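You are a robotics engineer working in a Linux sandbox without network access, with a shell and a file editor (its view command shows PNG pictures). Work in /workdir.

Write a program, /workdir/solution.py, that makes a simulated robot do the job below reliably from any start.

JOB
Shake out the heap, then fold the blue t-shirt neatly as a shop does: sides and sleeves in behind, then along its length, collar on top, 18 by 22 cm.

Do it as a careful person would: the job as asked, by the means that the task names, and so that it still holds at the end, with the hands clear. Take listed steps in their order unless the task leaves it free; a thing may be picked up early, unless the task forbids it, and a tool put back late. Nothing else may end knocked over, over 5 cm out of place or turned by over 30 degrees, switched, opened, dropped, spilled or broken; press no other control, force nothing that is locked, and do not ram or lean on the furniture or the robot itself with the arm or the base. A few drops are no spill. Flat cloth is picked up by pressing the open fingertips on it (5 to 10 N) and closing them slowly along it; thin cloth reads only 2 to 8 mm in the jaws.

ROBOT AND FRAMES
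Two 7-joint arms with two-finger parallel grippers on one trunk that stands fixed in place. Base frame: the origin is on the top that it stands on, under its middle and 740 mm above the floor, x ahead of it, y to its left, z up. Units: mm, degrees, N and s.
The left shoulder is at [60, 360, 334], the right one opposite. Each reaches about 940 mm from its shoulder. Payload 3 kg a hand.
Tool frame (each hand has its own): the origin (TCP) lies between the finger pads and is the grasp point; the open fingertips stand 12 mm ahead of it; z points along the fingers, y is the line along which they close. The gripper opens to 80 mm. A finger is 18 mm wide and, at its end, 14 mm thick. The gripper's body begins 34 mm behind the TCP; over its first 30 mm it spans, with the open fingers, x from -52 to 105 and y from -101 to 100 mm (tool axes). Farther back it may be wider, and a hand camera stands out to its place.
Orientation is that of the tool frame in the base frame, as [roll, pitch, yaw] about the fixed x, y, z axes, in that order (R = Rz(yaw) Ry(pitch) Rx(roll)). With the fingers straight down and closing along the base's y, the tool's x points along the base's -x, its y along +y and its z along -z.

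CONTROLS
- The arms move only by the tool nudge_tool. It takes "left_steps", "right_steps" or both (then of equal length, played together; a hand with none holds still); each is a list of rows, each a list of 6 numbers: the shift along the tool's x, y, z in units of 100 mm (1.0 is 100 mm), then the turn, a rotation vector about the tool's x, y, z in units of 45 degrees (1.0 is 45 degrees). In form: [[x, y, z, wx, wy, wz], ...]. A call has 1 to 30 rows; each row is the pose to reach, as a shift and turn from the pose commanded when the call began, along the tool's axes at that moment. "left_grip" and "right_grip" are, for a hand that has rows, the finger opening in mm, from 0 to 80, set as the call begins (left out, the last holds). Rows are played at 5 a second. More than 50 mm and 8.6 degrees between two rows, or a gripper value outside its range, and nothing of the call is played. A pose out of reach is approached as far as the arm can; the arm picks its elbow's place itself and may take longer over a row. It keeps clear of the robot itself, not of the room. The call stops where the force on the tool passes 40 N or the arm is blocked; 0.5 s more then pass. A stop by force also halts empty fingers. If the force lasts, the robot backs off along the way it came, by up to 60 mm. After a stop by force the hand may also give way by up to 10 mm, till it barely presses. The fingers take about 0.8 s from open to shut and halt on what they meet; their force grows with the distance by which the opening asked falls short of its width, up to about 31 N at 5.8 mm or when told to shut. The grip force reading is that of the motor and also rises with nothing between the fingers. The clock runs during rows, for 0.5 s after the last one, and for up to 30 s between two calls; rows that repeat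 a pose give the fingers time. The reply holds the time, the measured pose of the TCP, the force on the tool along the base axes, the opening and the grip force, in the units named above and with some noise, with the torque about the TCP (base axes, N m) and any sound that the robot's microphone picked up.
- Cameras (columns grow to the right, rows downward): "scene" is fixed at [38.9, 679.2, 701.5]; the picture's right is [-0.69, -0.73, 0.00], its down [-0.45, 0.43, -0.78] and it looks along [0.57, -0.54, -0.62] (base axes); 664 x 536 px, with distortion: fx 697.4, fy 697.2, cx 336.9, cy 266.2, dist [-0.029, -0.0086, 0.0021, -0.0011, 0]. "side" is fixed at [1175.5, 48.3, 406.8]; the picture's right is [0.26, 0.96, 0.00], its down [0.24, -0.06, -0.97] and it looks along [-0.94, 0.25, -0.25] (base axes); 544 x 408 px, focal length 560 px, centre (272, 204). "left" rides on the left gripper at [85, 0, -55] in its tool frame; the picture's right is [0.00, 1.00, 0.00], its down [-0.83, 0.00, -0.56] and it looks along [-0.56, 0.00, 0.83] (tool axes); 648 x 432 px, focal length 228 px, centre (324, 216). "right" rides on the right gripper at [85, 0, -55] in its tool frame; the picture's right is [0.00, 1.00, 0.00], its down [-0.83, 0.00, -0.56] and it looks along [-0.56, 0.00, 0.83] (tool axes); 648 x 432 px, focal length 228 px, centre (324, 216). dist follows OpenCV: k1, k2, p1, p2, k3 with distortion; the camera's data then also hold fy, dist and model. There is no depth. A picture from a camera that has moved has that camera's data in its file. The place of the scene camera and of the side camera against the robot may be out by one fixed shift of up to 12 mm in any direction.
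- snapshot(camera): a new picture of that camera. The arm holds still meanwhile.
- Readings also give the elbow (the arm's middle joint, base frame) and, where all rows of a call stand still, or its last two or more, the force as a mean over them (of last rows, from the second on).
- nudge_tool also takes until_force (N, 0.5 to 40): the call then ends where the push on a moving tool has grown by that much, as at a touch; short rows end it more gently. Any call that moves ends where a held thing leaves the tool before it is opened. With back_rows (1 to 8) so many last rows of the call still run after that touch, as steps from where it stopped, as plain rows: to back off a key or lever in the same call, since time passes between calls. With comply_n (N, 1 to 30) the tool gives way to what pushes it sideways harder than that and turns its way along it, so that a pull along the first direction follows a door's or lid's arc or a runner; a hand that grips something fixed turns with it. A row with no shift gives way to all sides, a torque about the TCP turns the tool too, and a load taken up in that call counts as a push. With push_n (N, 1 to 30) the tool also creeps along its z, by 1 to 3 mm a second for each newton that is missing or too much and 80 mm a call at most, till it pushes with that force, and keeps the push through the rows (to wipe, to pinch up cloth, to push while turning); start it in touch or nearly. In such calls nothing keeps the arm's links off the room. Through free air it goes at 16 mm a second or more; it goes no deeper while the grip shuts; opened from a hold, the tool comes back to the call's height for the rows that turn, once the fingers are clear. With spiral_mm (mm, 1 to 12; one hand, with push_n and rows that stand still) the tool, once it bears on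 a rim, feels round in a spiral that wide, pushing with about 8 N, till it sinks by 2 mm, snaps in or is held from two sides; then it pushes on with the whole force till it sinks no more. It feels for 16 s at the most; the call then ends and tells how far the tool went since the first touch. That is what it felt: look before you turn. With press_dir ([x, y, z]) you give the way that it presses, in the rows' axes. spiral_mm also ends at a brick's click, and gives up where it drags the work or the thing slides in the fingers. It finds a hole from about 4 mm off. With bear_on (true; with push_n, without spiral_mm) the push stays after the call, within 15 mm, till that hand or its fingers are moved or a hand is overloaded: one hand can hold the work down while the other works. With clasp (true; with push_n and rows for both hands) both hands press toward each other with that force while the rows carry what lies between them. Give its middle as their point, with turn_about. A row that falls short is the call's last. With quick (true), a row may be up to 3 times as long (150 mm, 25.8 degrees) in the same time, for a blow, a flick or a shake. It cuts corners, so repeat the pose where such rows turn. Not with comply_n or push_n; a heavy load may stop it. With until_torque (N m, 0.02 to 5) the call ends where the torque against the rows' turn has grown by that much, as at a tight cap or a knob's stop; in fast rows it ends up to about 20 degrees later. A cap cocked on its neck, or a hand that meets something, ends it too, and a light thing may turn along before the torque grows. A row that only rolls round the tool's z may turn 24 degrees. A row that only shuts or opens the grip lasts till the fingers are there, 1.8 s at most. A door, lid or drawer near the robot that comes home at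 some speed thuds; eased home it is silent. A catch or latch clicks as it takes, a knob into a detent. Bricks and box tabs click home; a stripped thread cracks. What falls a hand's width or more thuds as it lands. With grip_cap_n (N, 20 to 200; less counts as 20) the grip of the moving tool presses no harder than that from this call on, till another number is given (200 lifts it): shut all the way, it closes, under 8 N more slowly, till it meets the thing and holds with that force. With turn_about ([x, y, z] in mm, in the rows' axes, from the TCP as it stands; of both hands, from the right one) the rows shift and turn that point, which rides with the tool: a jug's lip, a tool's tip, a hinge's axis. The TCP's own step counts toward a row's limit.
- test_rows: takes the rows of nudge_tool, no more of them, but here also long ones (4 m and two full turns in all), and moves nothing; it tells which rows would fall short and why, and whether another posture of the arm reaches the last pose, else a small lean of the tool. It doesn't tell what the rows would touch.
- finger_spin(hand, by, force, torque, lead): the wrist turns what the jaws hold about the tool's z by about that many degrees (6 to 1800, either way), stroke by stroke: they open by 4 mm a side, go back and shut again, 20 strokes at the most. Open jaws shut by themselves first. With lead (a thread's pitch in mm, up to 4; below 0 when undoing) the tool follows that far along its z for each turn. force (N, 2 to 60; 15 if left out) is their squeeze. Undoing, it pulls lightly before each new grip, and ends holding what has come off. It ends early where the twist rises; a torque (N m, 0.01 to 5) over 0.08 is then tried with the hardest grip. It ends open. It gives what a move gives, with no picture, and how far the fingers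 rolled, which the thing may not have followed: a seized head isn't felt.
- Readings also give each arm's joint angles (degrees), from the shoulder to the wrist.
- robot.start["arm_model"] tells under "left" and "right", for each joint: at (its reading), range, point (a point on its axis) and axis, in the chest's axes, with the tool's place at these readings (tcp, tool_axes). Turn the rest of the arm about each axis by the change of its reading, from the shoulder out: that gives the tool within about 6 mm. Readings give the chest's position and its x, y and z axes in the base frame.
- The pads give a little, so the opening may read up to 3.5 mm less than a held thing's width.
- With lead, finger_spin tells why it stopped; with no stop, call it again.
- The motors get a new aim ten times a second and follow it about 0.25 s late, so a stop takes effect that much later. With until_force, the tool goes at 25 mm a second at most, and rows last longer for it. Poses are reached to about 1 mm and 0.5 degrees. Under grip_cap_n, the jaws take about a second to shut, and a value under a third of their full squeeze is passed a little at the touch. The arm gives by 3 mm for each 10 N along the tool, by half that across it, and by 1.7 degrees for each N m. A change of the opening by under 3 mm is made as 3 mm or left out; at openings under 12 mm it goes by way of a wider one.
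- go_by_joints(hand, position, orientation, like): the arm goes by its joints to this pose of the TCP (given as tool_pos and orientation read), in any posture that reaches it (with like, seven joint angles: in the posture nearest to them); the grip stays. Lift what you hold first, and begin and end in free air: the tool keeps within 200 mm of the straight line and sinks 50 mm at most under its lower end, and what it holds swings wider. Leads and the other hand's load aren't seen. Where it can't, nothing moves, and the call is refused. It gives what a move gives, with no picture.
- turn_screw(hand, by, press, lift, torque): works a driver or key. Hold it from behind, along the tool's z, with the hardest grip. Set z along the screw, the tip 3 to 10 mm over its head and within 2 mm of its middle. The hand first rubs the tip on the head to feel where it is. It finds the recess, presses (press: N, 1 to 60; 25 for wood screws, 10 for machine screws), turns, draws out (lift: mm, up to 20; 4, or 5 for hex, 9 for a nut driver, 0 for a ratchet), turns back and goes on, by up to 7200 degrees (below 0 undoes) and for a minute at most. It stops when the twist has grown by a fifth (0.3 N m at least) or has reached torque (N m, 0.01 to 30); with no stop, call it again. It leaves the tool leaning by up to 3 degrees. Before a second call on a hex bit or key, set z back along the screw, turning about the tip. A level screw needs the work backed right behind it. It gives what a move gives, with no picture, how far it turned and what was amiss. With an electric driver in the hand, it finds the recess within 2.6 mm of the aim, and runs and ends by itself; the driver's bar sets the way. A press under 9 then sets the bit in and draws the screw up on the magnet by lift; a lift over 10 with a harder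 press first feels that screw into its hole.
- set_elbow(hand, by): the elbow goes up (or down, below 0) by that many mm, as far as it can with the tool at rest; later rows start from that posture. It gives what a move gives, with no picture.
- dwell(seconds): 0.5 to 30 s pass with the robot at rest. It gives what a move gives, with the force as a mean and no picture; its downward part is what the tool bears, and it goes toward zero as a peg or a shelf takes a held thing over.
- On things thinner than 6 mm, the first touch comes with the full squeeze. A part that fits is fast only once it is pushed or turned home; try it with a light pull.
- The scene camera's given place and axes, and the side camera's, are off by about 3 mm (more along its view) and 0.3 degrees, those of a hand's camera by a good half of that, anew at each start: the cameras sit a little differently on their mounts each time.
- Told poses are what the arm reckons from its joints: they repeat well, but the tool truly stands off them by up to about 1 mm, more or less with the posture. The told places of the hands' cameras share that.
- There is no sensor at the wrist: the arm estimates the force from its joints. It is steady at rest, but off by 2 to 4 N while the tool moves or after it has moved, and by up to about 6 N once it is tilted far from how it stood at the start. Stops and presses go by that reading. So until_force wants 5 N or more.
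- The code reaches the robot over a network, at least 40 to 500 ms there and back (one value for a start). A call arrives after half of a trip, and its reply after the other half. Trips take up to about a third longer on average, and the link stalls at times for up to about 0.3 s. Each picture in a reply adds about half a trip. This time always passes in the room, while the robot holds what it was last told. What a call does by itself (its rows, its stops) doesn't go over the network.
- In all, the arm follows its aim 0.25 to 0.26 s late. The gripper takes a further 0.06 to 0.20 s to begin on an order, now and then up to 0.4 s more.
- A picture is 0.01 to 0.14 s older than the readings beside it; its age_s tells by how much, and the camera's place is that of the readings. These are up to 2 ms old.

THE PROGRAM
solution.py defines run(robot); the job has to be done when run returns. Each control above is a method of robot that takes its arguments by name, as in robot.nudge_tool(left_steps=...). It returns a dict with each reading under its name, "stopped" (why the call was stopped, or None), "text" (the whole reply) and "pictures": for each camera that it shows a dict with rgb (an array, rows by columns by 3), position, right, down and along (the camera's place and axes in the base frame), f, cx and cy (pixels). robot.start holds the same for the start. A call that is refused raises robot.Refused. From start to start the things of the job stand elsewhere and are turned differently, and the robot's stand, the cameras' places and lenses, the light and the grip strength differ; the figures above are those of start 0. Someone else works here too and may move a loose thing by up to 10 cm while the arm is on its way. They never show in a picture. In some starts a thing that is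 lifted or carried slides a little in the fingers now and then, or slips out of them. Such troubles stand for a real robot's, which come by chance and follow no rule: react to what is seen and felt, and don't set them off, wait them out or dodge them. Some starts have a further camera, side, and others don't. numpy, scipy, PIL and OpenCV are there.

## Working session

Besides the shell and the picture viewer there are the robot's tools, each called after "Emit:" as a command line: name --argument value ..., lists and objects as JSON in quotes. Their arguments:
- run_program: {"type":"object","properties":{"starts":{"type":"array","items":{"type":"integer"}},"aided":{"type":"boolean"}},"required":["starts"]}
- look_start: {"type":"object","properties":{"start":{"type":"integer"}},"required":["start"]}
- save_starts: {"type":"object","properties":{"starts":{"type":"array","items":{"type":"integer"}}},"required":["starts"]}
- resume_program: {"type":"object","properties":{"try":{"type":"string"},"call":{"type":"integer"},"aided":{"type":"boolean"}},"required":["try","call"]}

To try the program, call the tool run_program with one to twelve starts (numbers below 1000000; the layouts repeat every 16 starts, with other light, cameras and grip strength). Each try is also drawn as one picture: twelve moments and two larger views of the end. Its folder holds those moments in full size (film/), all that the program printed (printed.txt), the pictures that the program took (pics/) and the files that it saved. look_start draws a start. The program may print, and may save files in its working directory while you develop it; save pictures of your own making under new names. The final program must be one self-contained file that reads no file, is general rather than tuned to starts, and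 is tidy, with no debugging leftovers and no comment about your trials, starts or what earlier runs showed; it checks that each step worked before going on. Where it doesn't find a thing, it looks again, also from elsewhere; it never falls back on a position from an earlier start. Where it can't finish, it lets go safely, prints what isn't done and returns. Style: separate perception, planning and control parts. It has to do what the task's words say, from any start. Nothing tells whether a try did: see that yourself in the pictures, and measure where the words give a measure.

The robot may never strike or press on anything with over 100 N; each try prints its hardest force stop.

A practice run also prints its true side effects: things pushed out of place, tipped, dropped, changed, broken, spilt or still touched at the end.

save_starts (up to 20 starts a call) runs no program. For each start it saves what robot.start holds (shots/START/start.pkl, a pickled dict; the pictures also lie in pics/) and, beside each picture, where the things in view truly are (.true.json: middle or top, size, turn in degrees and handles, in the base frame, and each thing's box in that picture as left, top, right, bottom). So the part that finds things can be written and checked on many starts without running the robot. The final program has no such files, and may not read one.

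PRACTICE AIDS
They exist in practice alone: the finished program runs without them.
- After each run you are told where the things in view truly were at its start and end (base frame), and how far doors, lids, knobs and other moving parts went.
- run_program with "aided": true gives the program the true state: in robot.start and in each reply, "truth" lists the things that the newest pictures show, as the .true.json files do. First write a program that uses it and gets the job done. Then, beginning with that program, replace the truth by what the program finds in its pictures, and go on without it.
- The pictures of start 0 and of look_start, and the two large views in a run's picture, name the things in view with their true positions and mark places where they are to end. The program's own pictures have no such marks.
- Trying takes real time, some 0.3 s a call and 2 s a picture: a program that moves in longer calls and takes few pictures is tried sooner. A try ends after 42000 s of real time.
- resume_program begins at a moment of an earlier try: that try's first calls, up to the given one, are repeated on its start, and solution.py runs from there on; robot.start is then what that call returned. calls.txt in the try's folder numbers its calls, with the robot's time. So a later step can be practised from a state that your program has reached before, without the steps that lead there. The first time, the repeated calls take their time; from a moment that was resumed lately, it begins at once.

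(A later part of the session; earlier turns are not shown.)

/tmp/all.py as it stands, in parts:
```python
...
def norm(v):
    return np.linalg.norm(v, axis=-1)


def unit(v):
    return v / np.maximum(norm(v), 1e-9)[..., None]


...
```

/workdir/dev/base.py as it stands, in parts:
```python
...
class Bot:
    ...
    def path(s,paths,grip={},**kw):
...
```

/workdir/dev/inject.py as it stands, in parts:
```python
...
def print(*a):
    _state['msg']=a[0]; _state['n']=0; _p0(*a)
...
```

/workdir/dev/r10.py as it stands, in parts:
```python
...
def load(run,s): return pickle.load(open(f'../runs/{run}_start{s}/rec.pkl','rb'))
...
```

View /workdir/v/a.png

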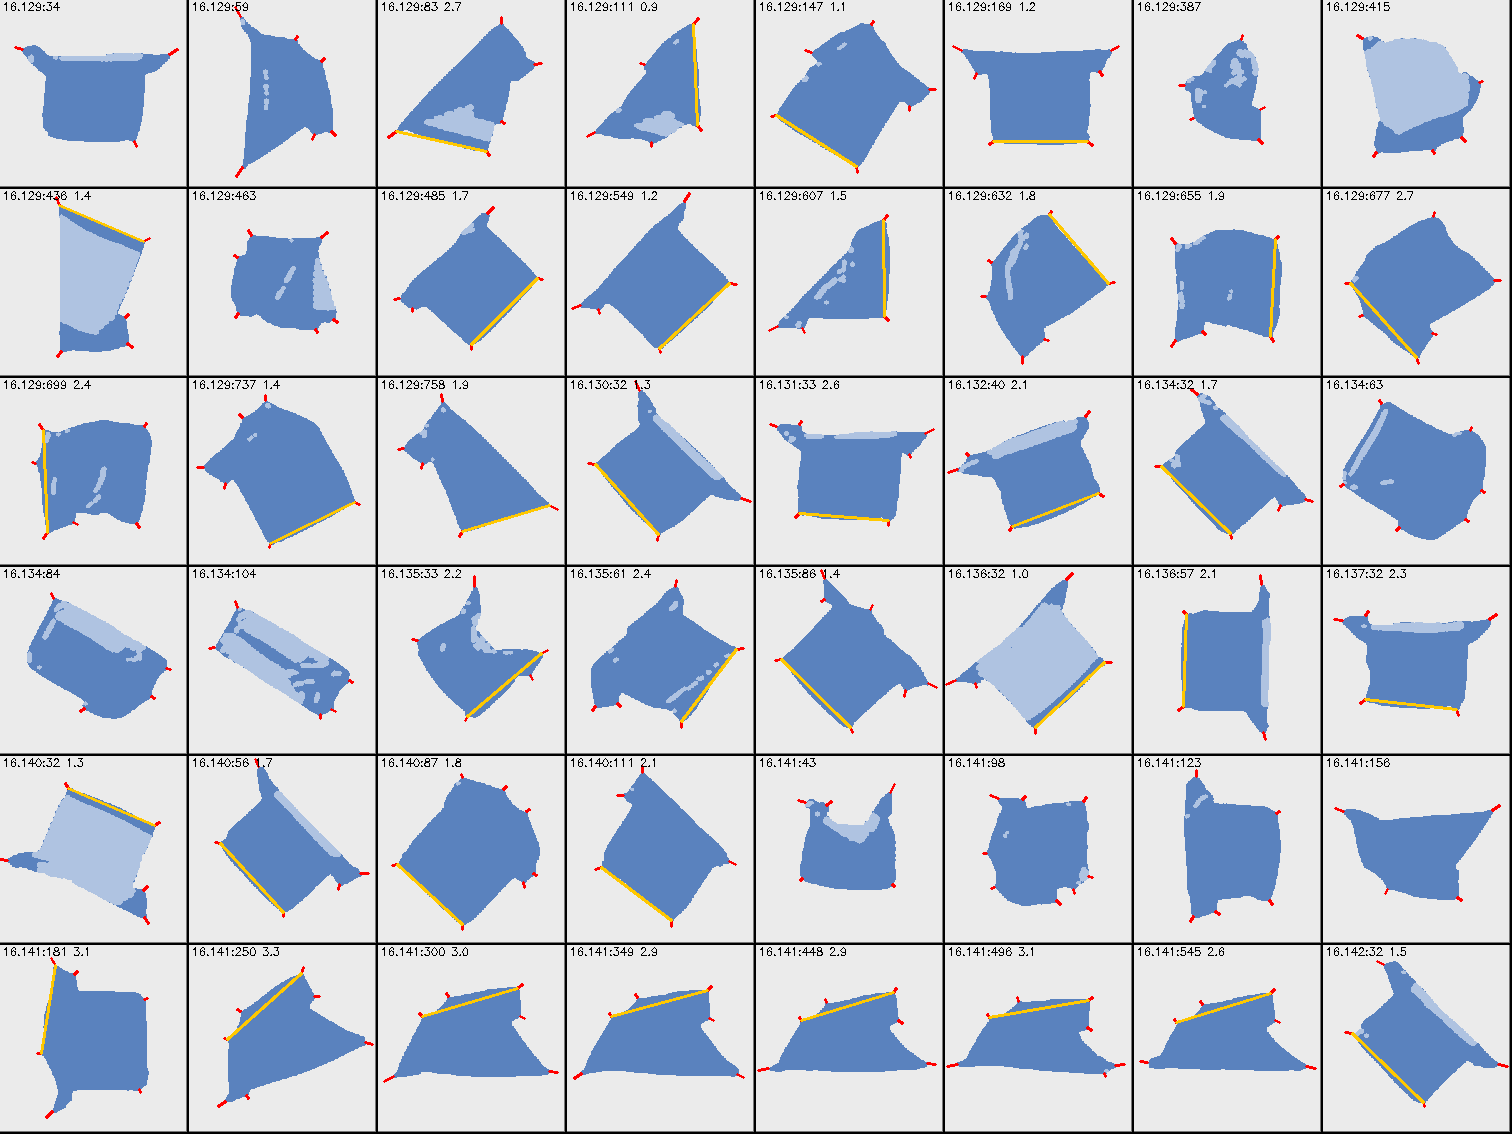

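```bash
cd /workdir/dev; cat > /tmp/s.py <<'E'
import sys,glob,pickle,re; sys.path.insert(0,'/tmp'); from all import *
for d in sorted(glob.glob('../runs/01[45]_*')):
    R=[x for x in pickle.load(open(d+'/rec.pkl','rb')) if x[0]=='nudge_tool']
    for i,(n,k,r) in enumerate(R):
        if k.get('quick') and r.get('truth') and R[i+2][2].get('truth'):
            H=lambda r:np.array([r['left_tool_pos'],r['right_tool_pos']])
            b=R[i-1][2]
            if not b.get('truth'): continue
            T=b['truth'][0]; c=np.array(T['own_corners']); h=H(b)
            if h[0,2]>500: continue
            if np.sort(c[2:,2])[0]<380: continue
            j=i+1
            while H(R[j][2])[0,2]>40 and j<i+4: j+=1
            e=R[j][2]
            if not e.get('truth'): continue
            E=np.array(e['truth'][0]['own_corners']); he=H(e); al=unit(h[:,:2].mean(0)-he[:,:2].mean(0))
            print(d[-12:],i,'hang',np.round(h[0,2]-c[:2,2]),'after shake',np.round(H(r)[0,2]-np.array(r['truth'][0]['own_corners'])[:2,2]),'hem u at end',np.round((E[:2,:2]-he[:,:2].mean(0))@al+15),'z',E[:2,2],'hemwidth %.0f'%norm(E[0]-E[1]))
E
python /tmp/s.py
```

```text
014_start101 16 hang [269. 286.] after shake [271. 288.] hem u at end [245. 248.] z [4. 6.] hemwidth 280
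014_start102 20 hang [284. 284.] after shake [288. 291.] hem u at end [259. 260.] z [ 2. 12.] hemwidth 312
014_start103 11 hang [275. 281.] after shake [279. 282.] hem u at end [260. 257.] z [ 4. 11.] hemwidth 297
014_start104 10 hang [313. 313.] after shake [323. 325.] hem u at end [292. 302.] z [2. 7.] hemwidth 305
014_start104 21 hang [300. 316.] after shake [304. 320.] hem u at end [249. 265.] z [4. 2.] hemwidth 296
014_start105 8 hang [310. 300.] after shake [315. 310.] hem u at end [278. 264.] z [2. 7.] hemwidth 297
014_start106 16 hang [314. 306.] after shake [318. 313.] hem u at end [279. 261.] z [2. 7.] hemwidth 299
014_start106 38 hang [324. 318.] after shake [328. 323.] hem u at end [293. 273.] z [ 1. 10.] hemwidth 307
014_start108 8 hang [325. 321.] after shake [332. 325.] hem u at end [294. 295.] z [7. 3.] hemwidth 293
014_start108 19 hang [312. 302.] after shake [315. 305.] hem u at end [269. 262.] z [2. 5.] hemwidth 313
014_start109 8 hang [312. 310.] after shake [316. 312.] hem u at end [281. 274.] z [2. 2.] hemwidth 300
014_start111 8 hang [303. 282.] after shake [312. 295.] hem u at end [283. 265.] z [2. 2.] hemwidth 307
/014_start96 8 hang [319. 295.] after shake [326. 306.] hem u at end [288. 265.] z [2. 7.] hemwidth 306
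/014_start98 8 hang [322. 312.] after shake [329. 317.] hem u at end [278. 273.] z [2. 9.] hemwidth 301
/014_start99 8 hang [319. 300.] after shake [327. 312.] hem u at end [291. 265.] z [2. 2.] hemwidth 299
015_start113 9 hang [307. 301.] after shake [313. 314.] hem u at end [278. 265.] z [2. 2.] hemwidth 307
015_start114 9 hang [321. 296.] after shake [326. 303.] hem u at end [267. 261.] z [11.  2.] hemwidth 292
015_start115 9 hang [307. 300.] after shake [316. 312.] hem u at end [287. 269.] z [ 3. 12.] hemwidth 295
015_start116 9 hang [311. 296.] after shake [316. 301.] hem u at end [252. 258.] z [2. 6.] hemwidth 299
015_start118 9 hang [310. 314.] after shake [314. 321.] hem u at end [281. 272.] z [2. 4.] hemwidth 303
015_start119 9 hang [323. 314.] after shake [328. 316.] hem u at end [273. 267.] z [1. 7.] hemwidth 310
015_start120 10 hang [321. 322.] after shake [324. 330.] hem u at end [300. 294.] z [7. 2.] hemwidth 288
015_start120 22 hang [302. 320.] after shake [304. 323.] hem u at end [253. 264.] z [7. 2.] hemwidth 300
015_start121 9 hang [314. 304.] after shake [323. 319.] hem u at end [280. 265.] z [ 2. 10.] hemwidth 299
015_start121 123 hang [271. 273.] after shake [272. 282.] hem u at end [267. 255.] z [2. 2.] hemwidth 287
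015_start123 13 hang [313. 293.] after shake [319. 305.] hem u at end [280. 262.] z [2. 5.] hemwidth 311
015_start124 110 hang [313. 312.] after shake [316. 317.] hem u at end [260. 285.] z [ 2. 12.] hemwidth 307
015_start124 134 hang [296. 314.] after shake [302. 319.] hem u at end [268. 279.] z [ 2. 10.] hemwidth 311
015_start124 147 hang [327. 315.] after shake [329. 318.] hem u at end [281. 272.] z [2. 3.] hemwidth 318
015_start125 9 hang [305. 293.] after shake [312. 302.] hem u at end [267. 265.] z [10.  2.] hemwidth 295
015_start126 9 hang [306. 289.] after shake [315. 304.] hem u at end [271. 266.] z [ 2. 10.] hemwidth 304
```

```bash
cd /workdir/dev; ls; wc -l p*.py; cat build.sh; cat ed.py
```

```text
base.py
base2.py
build.sh
chk.py
data.pkl
data.py
draw.py
e1.py
e2.py
e3.py
e4.py
e5.py
e6.py
ed.py
fake.py
fake2.py
fin.py
firsts.py
hems.py
inject.py
kin.py
lastfold.py
looks.py
mkdata.py
necks.py
old12
old15
old8
p1_head.py
p2_perc.py
p3_arm.py
p4_plan.py
p5_ctl.py
p6_job.py
packs.py
pk.py
pl.py
r10.py
r9.py
replay.py
res.py
shim.py
show.py
sidefold.py
sides.py
slide.py
snaps.py
spikes.py
strips.py
t1.py
t2.py
t3.py
t4.py
t5.py
t6.py
tabs.pkl
tips.py
unused.py
viz.py
widths.py
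   79 p1_head.py
  306 p2_perc.py
  184 p3_arm.py
  231 p4_plan.py
  220 p5_ctl.py
  248 p6_job.py
   30 packs.py
   11 pk.py
   15 pl.py
 1324 total
cd /workdir/dev; cat p1_head.py p2_perc.py p3_arm.py p4_plan.py p5_ctl.py p6_job.py > /tmp/all.py
def sub(f,a,b):
    s=open(f).read(); assert s.count(a)==1,(f,a,s.count(a)); open(f,'w').write(s.replace(a,b))
def between(f,a,b,new):
    s=open(f).read(); i=s.index(a); j=s.index(b,i) if b else len(s); open(f,'w').write(s[:i]+new+s[j:])
```

```bash
cd /workdir/dev; cat p1_head.py p2_perc.py
```

```text
"""Shake out a heaped t-shirt and fold it shop style with two arms.

The shirt is opened by two corners of its outline, taken up again by the hem, shaken and laid
on its striped front. Both sides are folded onto the plain back, then the collar end is folded
over the hem. The hand cameras look at the result of every step before the next is chosen.

Lengths are in mm and angles in degrees, in the base frame. A tool pose is
[x, y, z, yaw, tilt, roll]: with all angles zero the fingers point down and close along y.
A stance is the poses of the left and the right hand; a path is a series of stances.
"""
import re
from contextlib import suppress
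from dataclasses import dataclass
from itertools import combinations, islice, product

import cv2
import numpy as np
from scipy import ndimage
from scipy.spatial.transform import Rotation

BOTH = (0, 1)
NAME = ("left", "right")
SIDE = (1.0, -1.0)
UP = np.array([0.0, 0.0, 1.0])

FOLDED_WIDTH, FOLDED_LENGTH = 180.0, 220.0
HEM_WIDTH, SHIRT_LENGTH, SLEEVE_SPAN = 315.0, 435.0, 420.0


# ---------------------------------------------------------------- geometry

def dot(a, b):
    return (a * b).sum(-1)


def norm(v):
    return np.linalg.norm(v, axis=-1)


def unit(v):
    return v / np.maximum(norm(v), 1e-9)[..., None]


def left_of(v):
    return np.stack([-v[..., 1], v[..., 0]], -1)


def heading(v):
    return np.degrees(np.arctan2(v[..., 1], v[..., 0]))


def direction(angle):
    return np.stack([np.cos(np.radians(angle)), np.sin(np.radians(angle))], -1)


def wrap(angle, period=360.0):
    return (angle + period / 2) % period - period / 2


def near(points, others):
    """Does each of these points lie close to one of the others?"""
    return others is not None and norm(np.asarray(points)[:, None] - others).min(-1).max() < 70


@dataclass
class Frame:
    """Axes on the table: u runs from the hem to the collar, v to the left of it."""
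    origin: np.ndarray
    along: np.ndarray

    @property
    def across(self):
        return left_of(self.along)

    def to_base(self, uv):
        return self.origin + np.asarray(uv, float) @ np.array([self.along, self.across])

    def from_base(self, xy):
        return (np.asarray(xy, float) - self.origin) @ np.array([self.along, self.across]).T

# ---------------------------------------------------------------- perception

CELL = 2.0
GRID = np.stack(np.meshgrid(np.arange(0, 1000, CELL), np.arange(-850, 850, CELL), indexing="ij"), -1)
FEET = np.array([[0, 0, 55], [60, 360, 80], [60, -360, 80]], float)  # x, y, radius of mast and arms
FINGER_ROW = 0.63  # share of a hand camera's rows that the gripper leaves free
CLOTH_HEIGHT, PACKAGE_HEIGHT = 5.0, 15.0  # of the outline over the table
STRIDE = 3.0  # between the points of an outline
BODY_ROWS = np.arange(25, 225, 10.0)  # heights over the hem at which the sides are straight
FOLD_ROWS = np.arange(25, 385, 10.0)  # the same for a folded side


def blur(image, millimetres):
    return cv2.GaussianBlur(image.astype(np.float32), (0, 0), millimetres / CELL)


def disc(radius):
    size = 2 * int(round(radius / CELL)) + 1
    return cv2.getStructuringElement(cv2.MORPH_ELLIPSE, (size, size))


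def grow(mask, radius):
    return cv2.dilate(mask.astype(np.uint8), disc(radius)) > 0


def shrink(mask, radius):
    return ~grow(~mask, radius)


def sample(image, points):
    cells = np.round((np.asarray(points) - GRID[0, 0]) / CELL).astype(int)
    cells = np.clip(cells, 0, np.array(image.shape[:2]) - 1)
    return image[cells[..., 0], cells[..., 1]]


def foot_clearance(points):
    return (norm(points[..., None, :] - FEET[:, :2]) - FEET[:, 2]).min(-1)


class View:
    """A hand camera's picture, mapped onto a level plane just over the table."""

    def __init__(self, picture, height):
        rays = np.dstack([GRID, np.full(GRID.shape[:2], height)]) - picture["position"]
        depth = np.maximum(rays @ picture["along"], 1.0)
        column = picture["cx"] + picture["f"] * (rays @ picture["right"]) / depth
        row = picture["cy"] + picture["f"] * (rays @ picture["down"]) / depth
        rows, columns = picture["rgb"].shape[:2]
        self.seen = (column > 1) & (column < columns - 2) & (row > 1) & (row < FINGER_ROW * rows)
        rgb = cv2.remap(picture["rgb"], column.astype(np.float32), row.astype(np.float32), cv2.INTER_LINEAR)
        self.log = np.log(blur(rgb, 1.4) + 6)
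        tint = self.log[..., 2] - self.log[..., 0]
        warm = tint[self.seen]
        tint -= np.median(warm[warm < np.percentile(warm, 10) + 0.25])
        self.blue = self.seen & (tint > 0.75)
        pale = self.seen & (tint > 0.58) & grow(self.blue, 50)
        self.cloth = (self.seen & (tint > 0.42) & grow(pale, 8)) | (shrink(grow(pale, 12), 12) & (tint > 0.28))

    def stripes(self, shirt):
        """The white lines that only the shirt's front has."""
        red = self.log[..., 0]
        ground = red[self.blue & shirt]
        if not ground.size:
            return np.zeros_like(shirt)
        ridge = blur(red, 2) - blur(cv2.erode(red, disc(12)), 4)
        return shrink(shirt, 6) & self.seen & (red > np.median(ground) + 0.4) & (ridge > 0.35)


@dataclass
class Table:
    frame: Frame
    low: np.ndarray
    high: np.ndarray

    def margin(self, points):
        """How far points lie inside the table's edges."""
        uv = self.frame.from_base(points)
        return np.minimum(uv - self.low, self.high - uv).min(-1)


def find_table(pictures):
    """The rectangle in which two views agree when they are mapped onto the table's height."""
    first, second = (View(picture, 0.0) for picture in pictures)
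    change = blur(first.log - second.log, 3)
    mismatch = np.log(blur(np.abs(change - blur(change, 20)).mean(-1), 5) + 1e-4)
    known = shrink(first.seen & second.seen, 20) & ~grow(first.blue | second.blue, 45)
    known &= (foot_clearance(GRID) > 60) & (GRID[..., 0] > 120)
    if known.sum() < 20000:
        return None
    threshold = np.mean(np.percentile(mismatch[known], [15, 85]))
    known[::2] = known[:, ::2] = False
    points, vote = GRID[known], np.clip(threshold - mismatch[known], -0.3, 0.3)
    edges, middle = np.arange(-1400, 1401, 5.0), 280
    best, table = 0.0, None
    for angle in np.arange(0, 90, 1.0):
        frame = Frame(np.array([200.0, 0.0]), direction(angle))
        sums = np.histogram2d(*frame.from_base(points).T, (edges, edges), weights=vote)[0]
        sums = np.pad(sums.cumsum(0).cumsum(1), ((1, 0), (1, 0)))
        low, high = [middle - 30] * 2, [middle + 30] * 2
        for axis in (0, 1) * 3:
            band = sums.take(high[1 - axis], 1 - axis) - sums.take(low[1 - axis], 1 - axis)
            low[axis] = band[:middle].argmin()
            high[axis] = len(band) - 1 - band[:middle:-1].argmax()
        score = band[high[1]] - band[low[1]]
        if score > best:
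            best, table = score, Table(frame, edges[low], edges[high])
    return table


@dataclass
class Corner:
    index: int
    point: np.ndarray
    inward: np.ndarray
    turn: float
    striped: float


class Sight:
    """The shirt as it lies: its footprint, stripes, outline (anticlockwise) and corners."""

    def __init__(self, views, mask):
        self.mask = mask
        self.area = mask.sum() * CELL ** 2
        self.centre = GRID[mask].mean(0)
        self.stripes = grow(np.any([view.stripes(mask) for view in views], 0), 6)
        self.outline = self._trace()
        self.corners = self._corners()

    def _trace(self):
        contours = cv2.findContours(self.mask.astype(np.uint8), cv2.RETR_EXTERNAL, cv2.CHAIN_APPROX_NONE)[0]
        cells = max(contours, key=len)[:, 0]
        points = ndimage.gaussian_filter1d(GRID[cells[:, 1], cells[:, 0]], 1.0, axis=0, mode="wrap")
        if dot(left_of(points), np.roll(points, -1, 0)).sum() < 0:
            points = points[::-1]
        points = np.vstack([points, points[0]])
        run = np.r_[0, norm(np.diff(points, axis=0)).cumsum()]
        even = np.arange(0, run[-1], STRIDE)
        return np.stack([np.interp(even, run, column) for column in points.T], -1)

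    def _corners(self, reach=9):
        before = unit(self.outline - np.roll(self.outline, reach, 0))
        after = unit(np.roll(self.outline, -reach, 0) - self.outline)
        turn = np.degrees(np.arctan2(dot(left_of(before), after), dot(before, after)))
        peak = (turn == ndimage.maximum_filter1d(turn, 2 * reach + 1, mode="wrap")) & (turn > 38)
        return [self._corner(i, unit(after[i] - before[i]), turn[i]) for i in np.flatnonzero(peak)]

    def _corner(self, index, inward, turn):
        point = self.outline[index]
        return Corner(index, point, inward, turn, self.striped(point + np.outer(np.arange(8, 26, 2), inward)))

    def rim(self):
        """Places all round the outline, for a heap that has no corners to take."""
        return [self._corner(i, unit(self.centre - self.outline[i]), 0.0) for i in range(0, len(self.outline), 15)]

    def striped(self, points):
        """The share of these points that lie in the striped print."""
        return sample(self.stripes, points).mean()

    def face(self):
        """Which side is up, "front" or "back"; None for a heap or a shirt that shows both."""
        share = self.stripes[self.mask].mean()
        if self.area < 65000 or 0.25 < share < 0.45:
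            return None
        return "front" if share >= 0.45 else "back"


def find_shirt(pictures, height=CLOTH_HEIGHT):
    """The largest blue patch that all views show, or None."""
    views = [View(picture, height) for picture in pictures]
    mask = np.any([view.cloth for view in views], 0) & (foot_clearance(GRID) > 0)
    mask &= np.all([ndimage.binary_fill_holes(view.cloth) | ~view.seen for view in views], 0)
    labels, count = ndimage.label(grow(shrink(mask, 3), 3))
    if not count:
        return None
    blue = np.any([view.blue for view in views], 0)
    sizes = ndimage.sum(blue, labels, np.arange(1, count + 1))
    if sizes.max() * CELL ** 2 < 4000:
        return None
    return Sight(views, ndimage.binary_fill_holes(labels == sizes.argmax() + 1))


def still_there(picture, sight, point):
    """Does a close view show cloth around this point, where the last look found it?"""
    view = View(picture, CLOTH_HEIGHT)
    expected = shrink(sight.mask, 5) & view.seen & (norm(GRID - point) < 35)
    return expected.sum() < 40 or view.cloth[expected].mean() > 0.7


def same_place(first, second):
    return (first.mask & second.mask).sum() > 0.9 * (first.mask | second.mask).sum()


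@dataclass
class Hem:
    frame: Frame
    corners: tuple  # the points at +v and at -v
    face_up: bool
    doubt: float


def find_hem(sight, expected=None):
    """The stretch of the outline that is most like the hem: straight, plain, between two corners."""
    hems = []
    count = len(sight.outline)
    for first in sight.corners:
        for second in sight.corners:
            width = norm(second.point - first.point)
            steps = (second.index - first.index) % count
            if not 0.78 * HEM_WIDTH < width < 1.11 * HEM_WIDTH or steps * STRIDE > 1.25 * width:
                continue
            edge = sight.outline[(first.index + np.arange(steps)) % count]
            frame = Frame((first.point + second.point) / 2, left_of(unit(second.point - first.point)))
            middle = edge[steps // 6:-steps // 6]
            body = middle + frame.along * np.arange(50, 95, 4)[:, None, None]
            doubt = (abs(width - HEM_WIDTH) / 22 + np.ptp(frame.from_base(edge)[:, 0]) / 16
                     + sum(max(62 - c.turn, c.turn - 115, 0) / 25 for c in (first, second))
                     + 4 * sight.striped(middle + 11 * frame.along)
                     + 4 * (1 - sample(sight.mask, body).mean())
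                     - 2 * near([first.point, second.point], expected))
            hems.append(Hem(frame, (first.point, second.point), sight.striped(body) > 0.45, doubt))
    return min((hem for hem in hems if hem.doubt < 3.3), key=lambda hem: hem.doubt, default=None)


@dataclass
class Guide:
    """One side of the shirt that is known to lie at these distances from the middle."""
    side: int
    rows: np.ndarray
    distances: np.ndarray


class Shape:
    """An outline in axes fitted to both long sides or to a guide, with the origin in the middle of the hem."""

    def __init__(self, sight, along, guide=None):
        self.sight = sight
        self.frame = Frame(sight.centre, along)
        self.points = self.frame.from_base(sight.outline)
        self._shift(np.percentile(self.points[:, 0], 4), 0.0, 0.0)
        rows = guide.rows if guide else BODY_ROWS
        half = len(rows) // 2
        for _ in range(4):
            middles = guide.side * self.beyond(guide) if guide else (self.edges(1) - self.edges(-1)) / 2
            slope = np.median(middles[half:] - middles[:half]) / (rows[half] - rows[0])
            hem = np.median([self.end(v, -1) for v in middles[0] + np.arange(-60, 61, 15)])
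            self._shift(hem, np.median(middles - slope * rows), slope)
        self.length = self.points[:, 0].max()

    def _shift(self, u, v, slope):
        self.frame = Frame(self.frame.to_base([u, v]), unit(self.frame.along + slope * self.frame.across))
        self.points = self.frame.from_base(self.sight.outline)

    def beyond(self, guide):
        return self.edges(guide.side, guide.rows) - guide.distances

    def edges(self, side, rows=BODY_ROWS):
        return np.array([self.edge(u, side) for u in rows])

    def edge(self, u, side):
        """How far the cloth reaches to one side (+1 or -1) at this height."""
        away = np.abs(self.points[:, 0] - u)
        return (side * self.points[away <= away.min() + STRIDE, 1]).max()

    def end(self, v, way):
        """Where the cloth ends toward the collar (+1) or the hem (-1) on this line."""
        away = np.abs(self.points[:, 1] - v)
        return way * (way * self.points[away <= away.min() + STRIDE, 0]).max()

    def striped(self, us, vs):
        return self.sight.striped(self.frame.to_base(np.stack(np.meshgrid(us, vs), -1)))


def flat_faults(shape):
    """What keeps a shirt from lying open on its front; empty if it is ready to be folded."""
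    shoulders = [shape.end(v, 1) for v in (-90, 90)]
    widths = shape.edges(1) + shape.edges(-1)
    checks = {
        "body not spread": widths[4:].min() > 0.9 * HEM_WIDTH and widths.max() < 1.1 * HEM_WIDTH,
        "wrong length": abs(shape.length - SHIRT_LENGTH) < 28,
        "hem not straight": np.ptp([shape.end(v, -1) for v in np.linspace(-110, 110, 9)]) < 28,
        "shoulders not spread": min(shoulders) > SHIRT_LENGTH - 42 and np.ptp(shoulders) < 22,
        "sleeve underneath": min(shape.edge(320, side) for side in SIDE) > HEM_WIDTH / 2 + 10,
        "front showing": shape.striped(np.arange(50, 330, 4), np.arange(-110, 111, 4)) < 0.12,
    }
    return [fault for fault, fine in checks.items() if not fine]


def package_faults(shape):
    """What keeps the folded shirt from being a neat package of the right size, collar on top."""
    width, length = package_size(shape)
    chest = shape.striped(np.arange(length - 90, length - 15, 3), np.arange(-55, 56, 3))
    checks = {
        "wrong width": abs(width - FOLDED_WIDTH) < 20,
        "wrong length": abs(length - FOLDED_LENGTH) < 22,
        "not square": shape.sight.area > 0.82 * width * length,
        "chest not spread on top": chest > 0.8,
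    }
    return [fault for fault, fine in checks.items() if not fine]


def package_size(shape):
    length, width = np.ptp(shape.points, axis=0)
    return width, length
```

```bash
cd /workdir/dev; cat p3_arm.py p4_plan.py
```

```text
# ---------------------------------------------------------------- planning: the arms

SHOULDERS = np.array([[60.0, 360.0, 334.0], [60.0, -360.0, 334.0]])
UPPER_ARM, FOREARM, WRIST_OFFSET, HAND_LENGTH = 326.6, 392.8, 88.0, 207.0
ARM_RADII = np.array([65, 65, 55, 55, 60, 55, 50, 32, 32, 32, 24, 30.0])
TRUNK = np.array([[0, 0, 30, 55], [25, 0, 100, 45], [-40, 0, 220, 25], [-65, 0, 340, 25], [-100, 0, 480, 25]]
                 + [[60, y, z, 75] for y in (-360, 360) for z in (40, 140, 240, 334)], float)
FINGERS_DOWN = np.diag([-1.0, 1.0, -1.0])
PARKED = np.array([[350, 430, 430, 0, 0, 0], [350, -430, 430, 0, 0, 0]], float)
LEANS = np.array([(turn, tilt, 0) for turn in (0, -1, 1) for tilt in (0, -12, -24, 12)] + [(0, -36, 0)]
                 + [(0, tilt, roll) for tilt in (0, -20, 12) for roll in (-18, 18)], float)
LEAN_COST = np.abs(LEANS) @ [10, 0.4, 0.8]
LEAN_CHANGE = norm((LEANS[:, None] - LEANS) * [20, 1, 1])
TASTES = np.random.default_rng(0).normal(size=(12, 2, len(LEANS))) * np.linspace(0, 5, 12)[:, None, None] ** 0.5 * 11
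ASKEW = (LEANS[:, 1] < -30) | (LEANS[:, 2] != 0)  # no good for a pinch
HOVER, CLEAR = 150.0, 90.0  # tool heights before and just after the work on the cloth
MIDDLE = np.array([410.0, 0.0])  # both arms work well around here
AMPLE = 25.0  # more slack than this is no better


def tool_axes(poses):
    angles = poses[..., [5, 4, 3]].reshape(-1, 3) * [1, -1, 1]
    axes = Rotation.from_euler("xyz", angles, degrees=True).as_matrix() @ FINGERS_DOWN
    return axes.reshape(poses.shape[:-1] + (3, 3))


def unwound(hand, point, yaw):
    """This yaw, counted within the range that the wrist has over this point."""
    middle = heading(point - SHOULDERS[hand]) - 45 * SIDE[hand]
    return middle + wrap(yaw - middle)


def gap(a, a_radii, b, b_radii):
    """The least distance between two sets of balls."""
    squares = dot(a, a)[..., :, None] + dot(b, b)[..., None, :] - 2 * a @ b.swapaxes(-1, -2)
    return (np.sqrt(np.abs(squares)) - a_radii[:, None] - b_radii).min((-1, -2))


def posture(hand, poses):
    """Balls that cover the arm, elbow up, and its slack: how far it is from its nearest limit."""
    shoulder, point = SHOULDERS[hand], poses[..., :3]
    x, y, z = np.moveaxis(tool_axes(poses), -1, 0)
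    head = point - HAND_LENGTH * z
    ahead = unit((head - shoulder) * [1, 1, 0])
    forearm = np.zeros_like(ahead)
    for _ in range(3):
        lean = forearm + 0.8 * ahead
        out = unit(lean - dot(lean, z)[..., None] * z)
        wrist = head - WRIST_OFFSET * out
        span, line = norm(wrist - shoulder), unit(wrist - shoulder)
        base = np.clip(span, 200.0, 715.0)[..., None]
        foot = (UPPER_ARM ** 2 - FOREARM ** 2 + base ** 2) / (2 * base)
        rise = unit(UP - line[..., 2:] * line)
        elbow = shoulder + foot * line + np.sqrt(UPPER_ARM ** 2 - foot ** 2) * rise
        limb = unit(wrist - elbow)
        forearm = unit(limb - 0.215 * np.cross(np.cross(line, rise), limb))
    bend = np.degrees(np.arctan2(dot(forearm, out), dot(forearm, z)))
    turned = poses[..., 3] - heading(point - shoulder)
    twist = SIDE[hand] * (turned + wrap(np.degrees(np.arctan2(-dot(out, y), -dot(out, x))) - turned))
    palm = point - 66 * z
    balls = np.stack([(shoulder + elbow) / 2, elbow, (2 * elbow + wrist) / 3, (elbow + 2 * wrist) / 3, wrist, head,
                      point - 130 * z, palm, palm + 72 * y, palm - 72 * y, point + 88 * x - 57 * z, point - 15 * z], -2)
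    trunk = gap(balls[..., 3:, :], ARM_RADII[3:], TRUNK[:, :3], TRUNK[:, 3])
    twist_left = np.minimum(155 - np.abs(twist + 42), 172 - np.abs(SIDE[hand] * turned + 45))
    return balls, np.min([span - 225, 710 - span, 2 * (bend + 33), 2 * twist_left, trunk - 15], 0)


def stance_slack(left, right):
    """The slack of both arms together, which includes the room between them."""
    (left_balls, left_slack), (right_balls, right_slack) = posture(0, left), posture(1, right)
    room = gap(left_balls, ARM_RADII, right_balls, ARM_RADII) - 25
    return np.minimum(np.minimum(left_slack, right_slack), room)


def divide(path, step, turn=8.0):
    """The stances after a path's first, filled in so that none is far from the one before."""
    rows = []
    for a, b in zip(path[:-1], path[1:]):
        count = max(norm((b - a)[:, :3]).max() / step, norm((b - a)[:, 3:]).max() / turn, 1)
        rows.extend(np.linspace(a, b, int(np.ceil(count)) + 1)[1:])
    return np.array(rows)


def routes(start, goal):
    """Ways through free air, best first: straight, one hand after the other, or round by the sides."""
    ways = {}
    for via in ([], [PARKED], [np.array([PARKED[0], start[1]]), PARKED], [np.array([start[0], PARKED[1]]), PARKED]):
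        last = via[-1] if via else start
        for middle in ([], [np.array([goal[0], last[1]])], [np.array([last[0], goal[1]])]):
            stances = np.array([start, *via, *middle, goal])
            way = stances[1:][np.diff(stances, axis=0).any((1, 2))] if (start != goal).any() else stances[-1:]
            rows = divide([start, *way], 40.0)
            lack = np.minimum(stance_slack(rows[:, 0], rows[:, 1]) - 15, 0)
            ways[way.tobytes()] = (lack.min() + 0.2 * lack.sum() - 0.1 * len(rows), way)
    return [way for _, way in sorted(ways.values(), key=lambda entry: -entry[0])]


@dataclass
class Track:
    """What one hand does with the cloth, from the pinch to the release."""
    points: np.ndarray
    closing: np.ndarray  # heading of the line along which the fingers close, at each point
    freedom: float  # by how much that heading may be missed
    inward: np.ndarray  # into the cloth at the pinch
    heaped: bool = False  # the hand camera should stay off the cloth


@dataclass
class Place:
    """Where the shirt is to be laid."""
    frame: Frame
    centre: np.ndarray
    merit: float
    usable: bool = None  # known once the next steps have been rehearsed there


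@dataclass
class Plan:
    path: np.ndarray  # hover, pinch, the way with the cloth, two stances of retreat
    inward: dict  # for each hand that pinches
    slack: float
    merit: float
    place: Place = None


def choices(hand, track, count, retreat):
    """The poses in which a hand could follow a track, by half-turn, waypoint and lean."""
    poses = np.zeros((2, count, len(LEANS), 6))
    if track is None:
        return poses + PARKED[hand]
    points, closing = np.pad(track.points, ((1, 2), (0, 0)), "edge"), np.pad(track.closing, (1, 2), "edge")
    points[[0, -2, -1], 2] = HOVER, CLEAR, HOVER
    points[-1, :2] += retreat
    first = unwound(hand, points[0], closing[0] + np.array([-90.0, 90.0]))
    poses[..., :3] = points[:, None]
    poses[..., 3] = np.add.outer(first, closing - closing[0])[..., None] + track.freedom * LEANS[:, 0]
    poses[..., 4:] = LEANS[:, 1:]
    return poses


def cheapest_leans(costs, stiffness):
    """The series of lean pairs with the least sum of costs[waypoint, left, right] and changes."""
    totals = [costs[0]]
    for cost, weight in zip(costs[1:], stiffness):
        half = (totals[-1][:, None, :] + weight * LEAN_CHANGE[:, :, None]).min(0)
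        totals.append((half[:, :, None] + weight * LEAN_CHANGE).min(1) + cost)
    leans = [np.unravel_index(totals[-1].argmin(), costs[0].shape)]
    for total, weight in zip(totals[-2::-1], stiffness[::-1]):
        total = total + weight * np.add.outer(*LEAN_CHANGE[list(leans[-1])])
        leans.append(np.unravel_index(total.argmin(), total.shape))
    return np.array(leans[::-1]).T


def best_first(plans):
    return sorted((plan for plan in plans if plan.slack > -30), key=lambda plan: -plan.merit)


def assign(first, second=None, variety=5):
    """The ways to give one or two tracks to the hands, best first; variety adds ones that lean otherwise."""
    plans = {}
    low = np.r_[False, first.points[:, 2] < 50, True, False]
    steps = np.arange(len(low))
    stiffness = np.where(low[1:] & low[:-1], 3.0, 0.6)
    home = MIDDLE - np.mean([track.points[-1, :2] for track in (first, second) if track], 0)
    retreat = unit(home) * min(norm(home), 70.0)
    for tracks in ((first, second), (second, first)):
        left, right = (choices(hand, tracks[hand], len(steps), retreat) for hand in BOTH)
        slack = stance_slack(left[:, None, :, :, None], right[None, :, :, None, :])
        lack = np.maximum(AMPLE - slack, 0)
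        costs = 2 * lack + lack ** 2 / 30 + np.add.outer(LEAN_COST, LEAN_COST)
        costs[:, :, 1, ASKEW] = costs[:, :, 1, :, ASKEW] = 1e6
        inward = {hand: tracks[hand].inward for hand in BOTH if tracks[hand]}
        for i, j, taste in np.ndindex(2, 2, variety):
            a, b = cheapest_leans(costs[i, j] + np.add.outer(*TASTES[taste]), stiffness)
            path = np.stack([left[i, steps, a], right[j, steps, b]], 1)
            effort = 0.03 * np.abs(path[0, :, 3]).sum() + 0.02 * norm(path[1, :, :3] - SHOULDERS)[list(inward)].sum()
            effort += sum(25 * dot(tool_axes(path[1, hand])[:2, 0], inward[hand]) + 25
                          for hand in inward if tracks[hand].heaped)
            cost = costs[i, j, steps, a, b]
            plans[path.tobytes()] = Plan(path, inward, slack[i, j, steps, a, b].min(),
                                         -(cost.max() + cost.mean()) / 2 - effort)
    return best_first(plans.values())


# ---------------------------------------------------------------- planning: the cloth

TOUCH = 27.0  # tool height from which the fingers feel their way down
INSET = 13.0  # of a pinch from the cloth's edge
HEM_PINCH, SLEEVE_PINCH = 16.0, 335.0  # where along the shirt a side is taken
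HEM_GRIP = HEM_WIDTH - 38
SPREAD_GRIP = 460.0
CORNER_INSET = 10.0  # of a shoulder pinch from the folded edge
COLLAR_SHORT = 42.0  # the hands stop this far before the hem; the collar then unrolls over it
SIDE_WIPE, COLLAR_WIPE = 58.0, 80.0
ROLL_LIFT = 45.0  # the collar end is rolled over this low, so that the sleeves cannot drop out
RISE = 5  # waypoints from the pinch up to where the shirt hangs
FLAT_SHIRT = np.array([(u, side * v) for side in (1, -1) for u, v in
                       ((0, 0), (0, 80), (0, 160), (130, 160), (260, 205), (350, 220), (405, 165), (440, 60))], float)
HALF_OPEN_SHIRT = np.array([(u, side * v) for side in (1, -1) for u, v in
                            ((0, 0), (0, 240), (140, 180), (280, 165), (290, 0))], float)


def look_stance(spot):
    """Both cameras look down on this spot, or as near to it as the arms reach."""
    for share in np.linspace(0, 1, 21):
        x, y = spot + share * (MIDDLE - spot)
        stance = np.array([[max(x + 50, 340), y + 150 * side, 520, 0, -18, 0] for side in SIDE])
        if stance_slack(*stance) > 15:
            break
    return stance


def survey_stance(x):
    return np.array([[x, 200 * side, 620, 0, -14, 0] for side in SIDE], float)


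def arc(start, shift, end_height, lift, freedom, wipe):
    """Turn a piece of cloth over along a half ellipse, flattened at this lift; then wipe on, level."""
    angles = np.radians(np.arange(0, 181, 30))
    ground = np.vstack([start + np.outer(1 - np.cos(angles), shift) / 2, start + shift + wipe * unit(shift)])
    heights = np.linspace(TOUCH, end_height, len(angles)) + np.minimum(0.4 * norm(shift) * np.sin(angles), lift)
    points = np.column_stack([ground, np.append(heights, end_height)])
    return Track(points, np.full(len(points), heading(shift)), freedom, unit(shift))


def side_track(frame, side, u, reach):
    """Fold in the edge that reaches out this far at u; the cloth gathered in the pinch shortens the way.

    The wipe ends at the middle, short of the other sleeve.
    """
    overhang = reach - FOLDED_WIDTH / 2
    gathered = np.interp(u, (100, 300), (26, 35))
    travel = 2 * np.interp(overhang, (0, 25, 55, 200), (0, 20, 55 - gathered, 200 - gathered))
    wipe = np.clip(reach - INSET - travel + 5, 15, SIDE_WIPE)
    return arc(frame.to_base([u, side * (reach - INSET)]), -side * travel * frame.across, 30.0, 100.0, 20.0, wipe)


def side_tracks(shape, side):
    """For the hem's corner and for the sleeve: a track for whatever still stands out there on this side."""
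    limit = FOLDED_WIDTH / 2 + 14
    beyond = shape.points[side * shape.points[:, 1] > limit]
    tracks = []
    for part, aim in ((beyond[beyond[:, 0] < 200], HEM_PINCH), (beyond[beyond[:, 0] >= 200], SLEEVE_PINCH)):
        if len(part) > 2:
            reach = side * part[:, 1]
            whole_flap = reach.max() > FOLDED_WIDTH / 2 + 47
            u = max(part[(reach - 0.5 * whole_flap * np.abs(part[:, 0] - aim)).argmax(), 0], HEM_PINCH)
            tracks.append(side_track(shape.frame, side, u, max(shape.edge(u, side), limit)))
    return tracks


def plan_side(tracks):
    """With both hands at once if that can be done, else the longer track alone."""
    longer = max(tracks, key=lambda track: norm(track.points[-1] - track.points[0]))
    return assign(*tracks) + (assign(longer) if len(tracks) > 1 else [])


def length_tracks(frame, u, lines, wipe):
    """Carry the shoulders over to the middle of the hem: taut on the way, eased for the release."""
    tracks = []
    for v, side in zip(lines, SIDE):
        track = arc(frame.to_base([u, v]), (COLLAR_SHORT - u) * frame.along, 42.0, ROLL_LIFT, 15.0, wipe)
        centring = -np.mean(lines) * np.minimum(np.arange(len(track.points)) / 2, 1)
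        track.points[:, :2] += np.outer(centring + side * np.array([0, 5, 10, 10, 10, 8, 4, 4]), frame.across)
        tracks.append(track)
    return tracks


def plan_length(shape):
    """Both shoulders are taken at the very corners, so that the folded edges stay where they are."""
    lines = [side * (shape.edge(shape.length - 45, side) - CORNER_INSET) for side in SIDE]
    u = np.mean([max(shape.end(v, 1), shape.length - 25) for v in lines]) - INSET
    for wipe in (COLLAR_WIPE, COLLAR_WIPE / 3):
        yield from assign(*length_tracks(shape.frame, u, lines, wipe), 12)[:35]


def plan_stroke(frame):
    """Stroke the collar flat, toward the hem, with one wide open hand."""
    points = np.array([np.append(frame.to_base([u, 0]), z) for u, z in ((115, 60), (85, 44), (30, 38), (-45, 32))])
    return assign(Track(points, np.full(len(points), heading(frame.across)), 15.0, -frame.along))


def fold_plans(frame, variety=1):
    """The plans for each of the three folds of a shirt that lies flat here, the hardest first."""
    yield assign(*length_tracks(frame, SHIRT_LENGTH - 32, (76, -76), COLLAR_WIPE), variety)
    for side in SIDE:
        yield assign(side_track(frame, side, HEM_PINCH, HEM_WIDTH / 2),
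                     side_track(frame, side, SLEEVE_PINCH, SLEEVE_SPAN / 2), variety)


def fold_merit(frame):
    """How well the arms could fold a shirt that lies flat here; zero at best."""
    slack = min(max((plan.slack for plan in plans), default=-40.0) for plans in fold_plans(frame))
    return 3 * min(slack - 15, 0)


def find_places(table, footprint, next_merit=lambda frame: 0.0):
    """For each direction, the best place on the table to lay this footprint for the next steps."""
    grid = np.stack(np.meshgrid(np.arange(250, 500, 8.0), np.arange(-200, 201, 40.0)), -1)
    middle = np.array([footprint[:, 0].max() / 2, 0.0])
    places = []
    for angle in heading(table.frame.along) + np.arange(0, 360, 22.5):
        points = grid[..., None, :] + Frame(np.zeros(2), direction(angle)).to_base(footprint - middle)
        margins = np.minimum(table.margin(points), foot_clearance(points) - 15).min(-1)
        merits = 2 * np.minimum(margins - 8, 0) - norm(grid - MIDDLE) / 12
        best = Place(None, None, -150.0)
        for line in np.argsort(-merits.max(-1)):
            centre, merit = grid[line, merits[line].argmax()], merits[line].max()
            if merit > best.merit + 3 and margins[line].max() > -15:
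                frame = Frame(centre - middle[0] * direction(angle), direction(angle))
                best = max(best, Place(frame, centre, merit + next_merit(frame)), key=lambda place: place.merit)
        if best.frame:
            places.append(best)
    return sorted(places, key=lambda place: -place.merit)


@dataclass
class Pinch:
    point: np.ndarray
    closing: float
    inward: np.ndarray
    heaped: bool


def lay_tracks(pinches, frame, width, drop, hang_height, closing, freedom):
    """Lift by two pinches, hang the shirt over its far end's place and draw it out toward u = 0.

    The first pinch ends at +v. In the air the fingers close at the given angle to the held edge.
    """
    edge = pinches[0].point - pinches[1].point
    turn = wrap(heading(frame.across) - heading(edge))
    share = np.r_[0, np.linspace(0, 1, RISE)]
    lifts = np.r_[TOUCH, np.linspace(80, hang_height, RISE)]
    centre = (pinches[0].point + pinches[1].point) / 2
    centres = centre + np.outer(share, frame.to_base([drop, 0]) - centre)
    descent = np.array([(drop, hang_height), *np.linspace((drop - 20, hang_height - 165), (60, 60), 4), (15, TOUCH)])
    tracks = []
    for pinch, side in zip(pinches, SIDE):
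        rising = centres + side * norm(edge) / 2 * direction(heading(edge) + turn * share)
        sinking = frame.to_base([(u, side * width / 2) for u in descent[:, 0]])
        points = np.vstack([np.column_stack([rising, lifts]), np.column_stack([sinking, descent[:, 1]])])
        twist = turn + wrap(heading(edge) + closing - pinch.closing, 180.0)
        closings = pinch.closing + twist * np.r_[share, np.ones(len(descent))]
        tracks.append(Track(points, closings, freedom, pinch.inward, pinch.heaped))
    return tracks


def plan_lay(places, orders, make_tracks, variety):
    """The plans for laying the shirt at these places with the pinches in these orders, best first."""
    plans = []
    for place, pinches in product(places, orders):
        turn = abs(wrap(heading(place.frame.across) - heading(pinches[0].point - pinches[1].point)))
        for plan in assign(*make_tracks(pinches, place.frame), variety) if turn < 140 else []:
            plan.merit += place.merit - turn / 10
            plan.place = place
            plans.append(plan)
    return best_first(plans)


def plan_hem_lay(hem_frame, corners, places, variety=2):
    """Lay the shirt flat by the corners of its hem, the same side up as it lies now."""
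    def make_tracks(pinches, frame):
        return lay_tracks(pinches, frame, HEM_GRIP, SHIRT_LENGTH, 560.0, 0.0, 20.0)

    inwards = [hem_frame.along - side * hem_frame.across for side in SIDE]
    order = [Pinch(corner + INSET * inward, heading(hem_frame.across), unit(inward), False)
             for corner, inward in zip(corners, inwards)]
    return plan_lay(places, [order], make_tracks, variety)


def corner_pinch(corner):
    return Pinch(corner.point + INSET * corner.inward, heading(corner.inward) + 90, corner.inward, True)


def corner_pairs(corners, last_held):
    """Pairs of corners to open the shirt by, best first: far apart, sharp, plain and not just tried."""
    pairs = []
    for pair in combinations(corners, 2):
        points = np.array([corner.point for corner in pair])
        distance = norm(points[0] - points[1])
        merit = min(distance, 450) + sum(min(corner.turn, 100) - 120 * corner.striped for corner in pair)
        if near(points, last_held):
            merit -= 400
        if distance > 150:
            pairs.append((merit, pair))
    return [pair for _, pair in sorted(pairs, key=lambda entry: -entry[0])]


def plan_spread(sight, corners, places):
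    """Open the shirt by two corners; if it is plain to see which side is up, the front goes down."""
    def make_tracks(pinches, frame):
        width = max(norm(pinches[0].point - pinches[1].point), SPREAD_GRIP)
        return lay_tracks(pinches, frame, width, 290.0, 450.0, 90.0, 30.0)

    first, second = (corner_pinch(corner) for corner in corners)
    if dot(left_of(first.point - second.point), sight.centre - first.point) > 0:
        first, second = second, first
    orders = {"back": [(first, second)], "front": [(second, first)], None: [(first, second), (second, first)]}
    return plan_lay(places, orders[sight.face()], make_tracks, 2)


def plan_drag(corners):
    """Draw one of these corners toward the middle, where both hands reach it."""
    plans = []
    for corner in corners:
        pinch = corner_pinch(corner)
        way = unit(MIDDLE - pinch.point)
        ground = pinch.point + np.outer([0, 0.1, 0.9, 1], 150 * unit(way - 0.7 * corner.inward))
        points = np.column_stack([ground, [TOUCH, 50, 50, 30]])
        for plan in assign(Track(points, np.full(4, pinch.closing), 30.0, pinch.inward, True)):
            plan.merit -= 100 * dot(way, corner.inward)
            plans.append(plan)
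    return best_first(plans)
```

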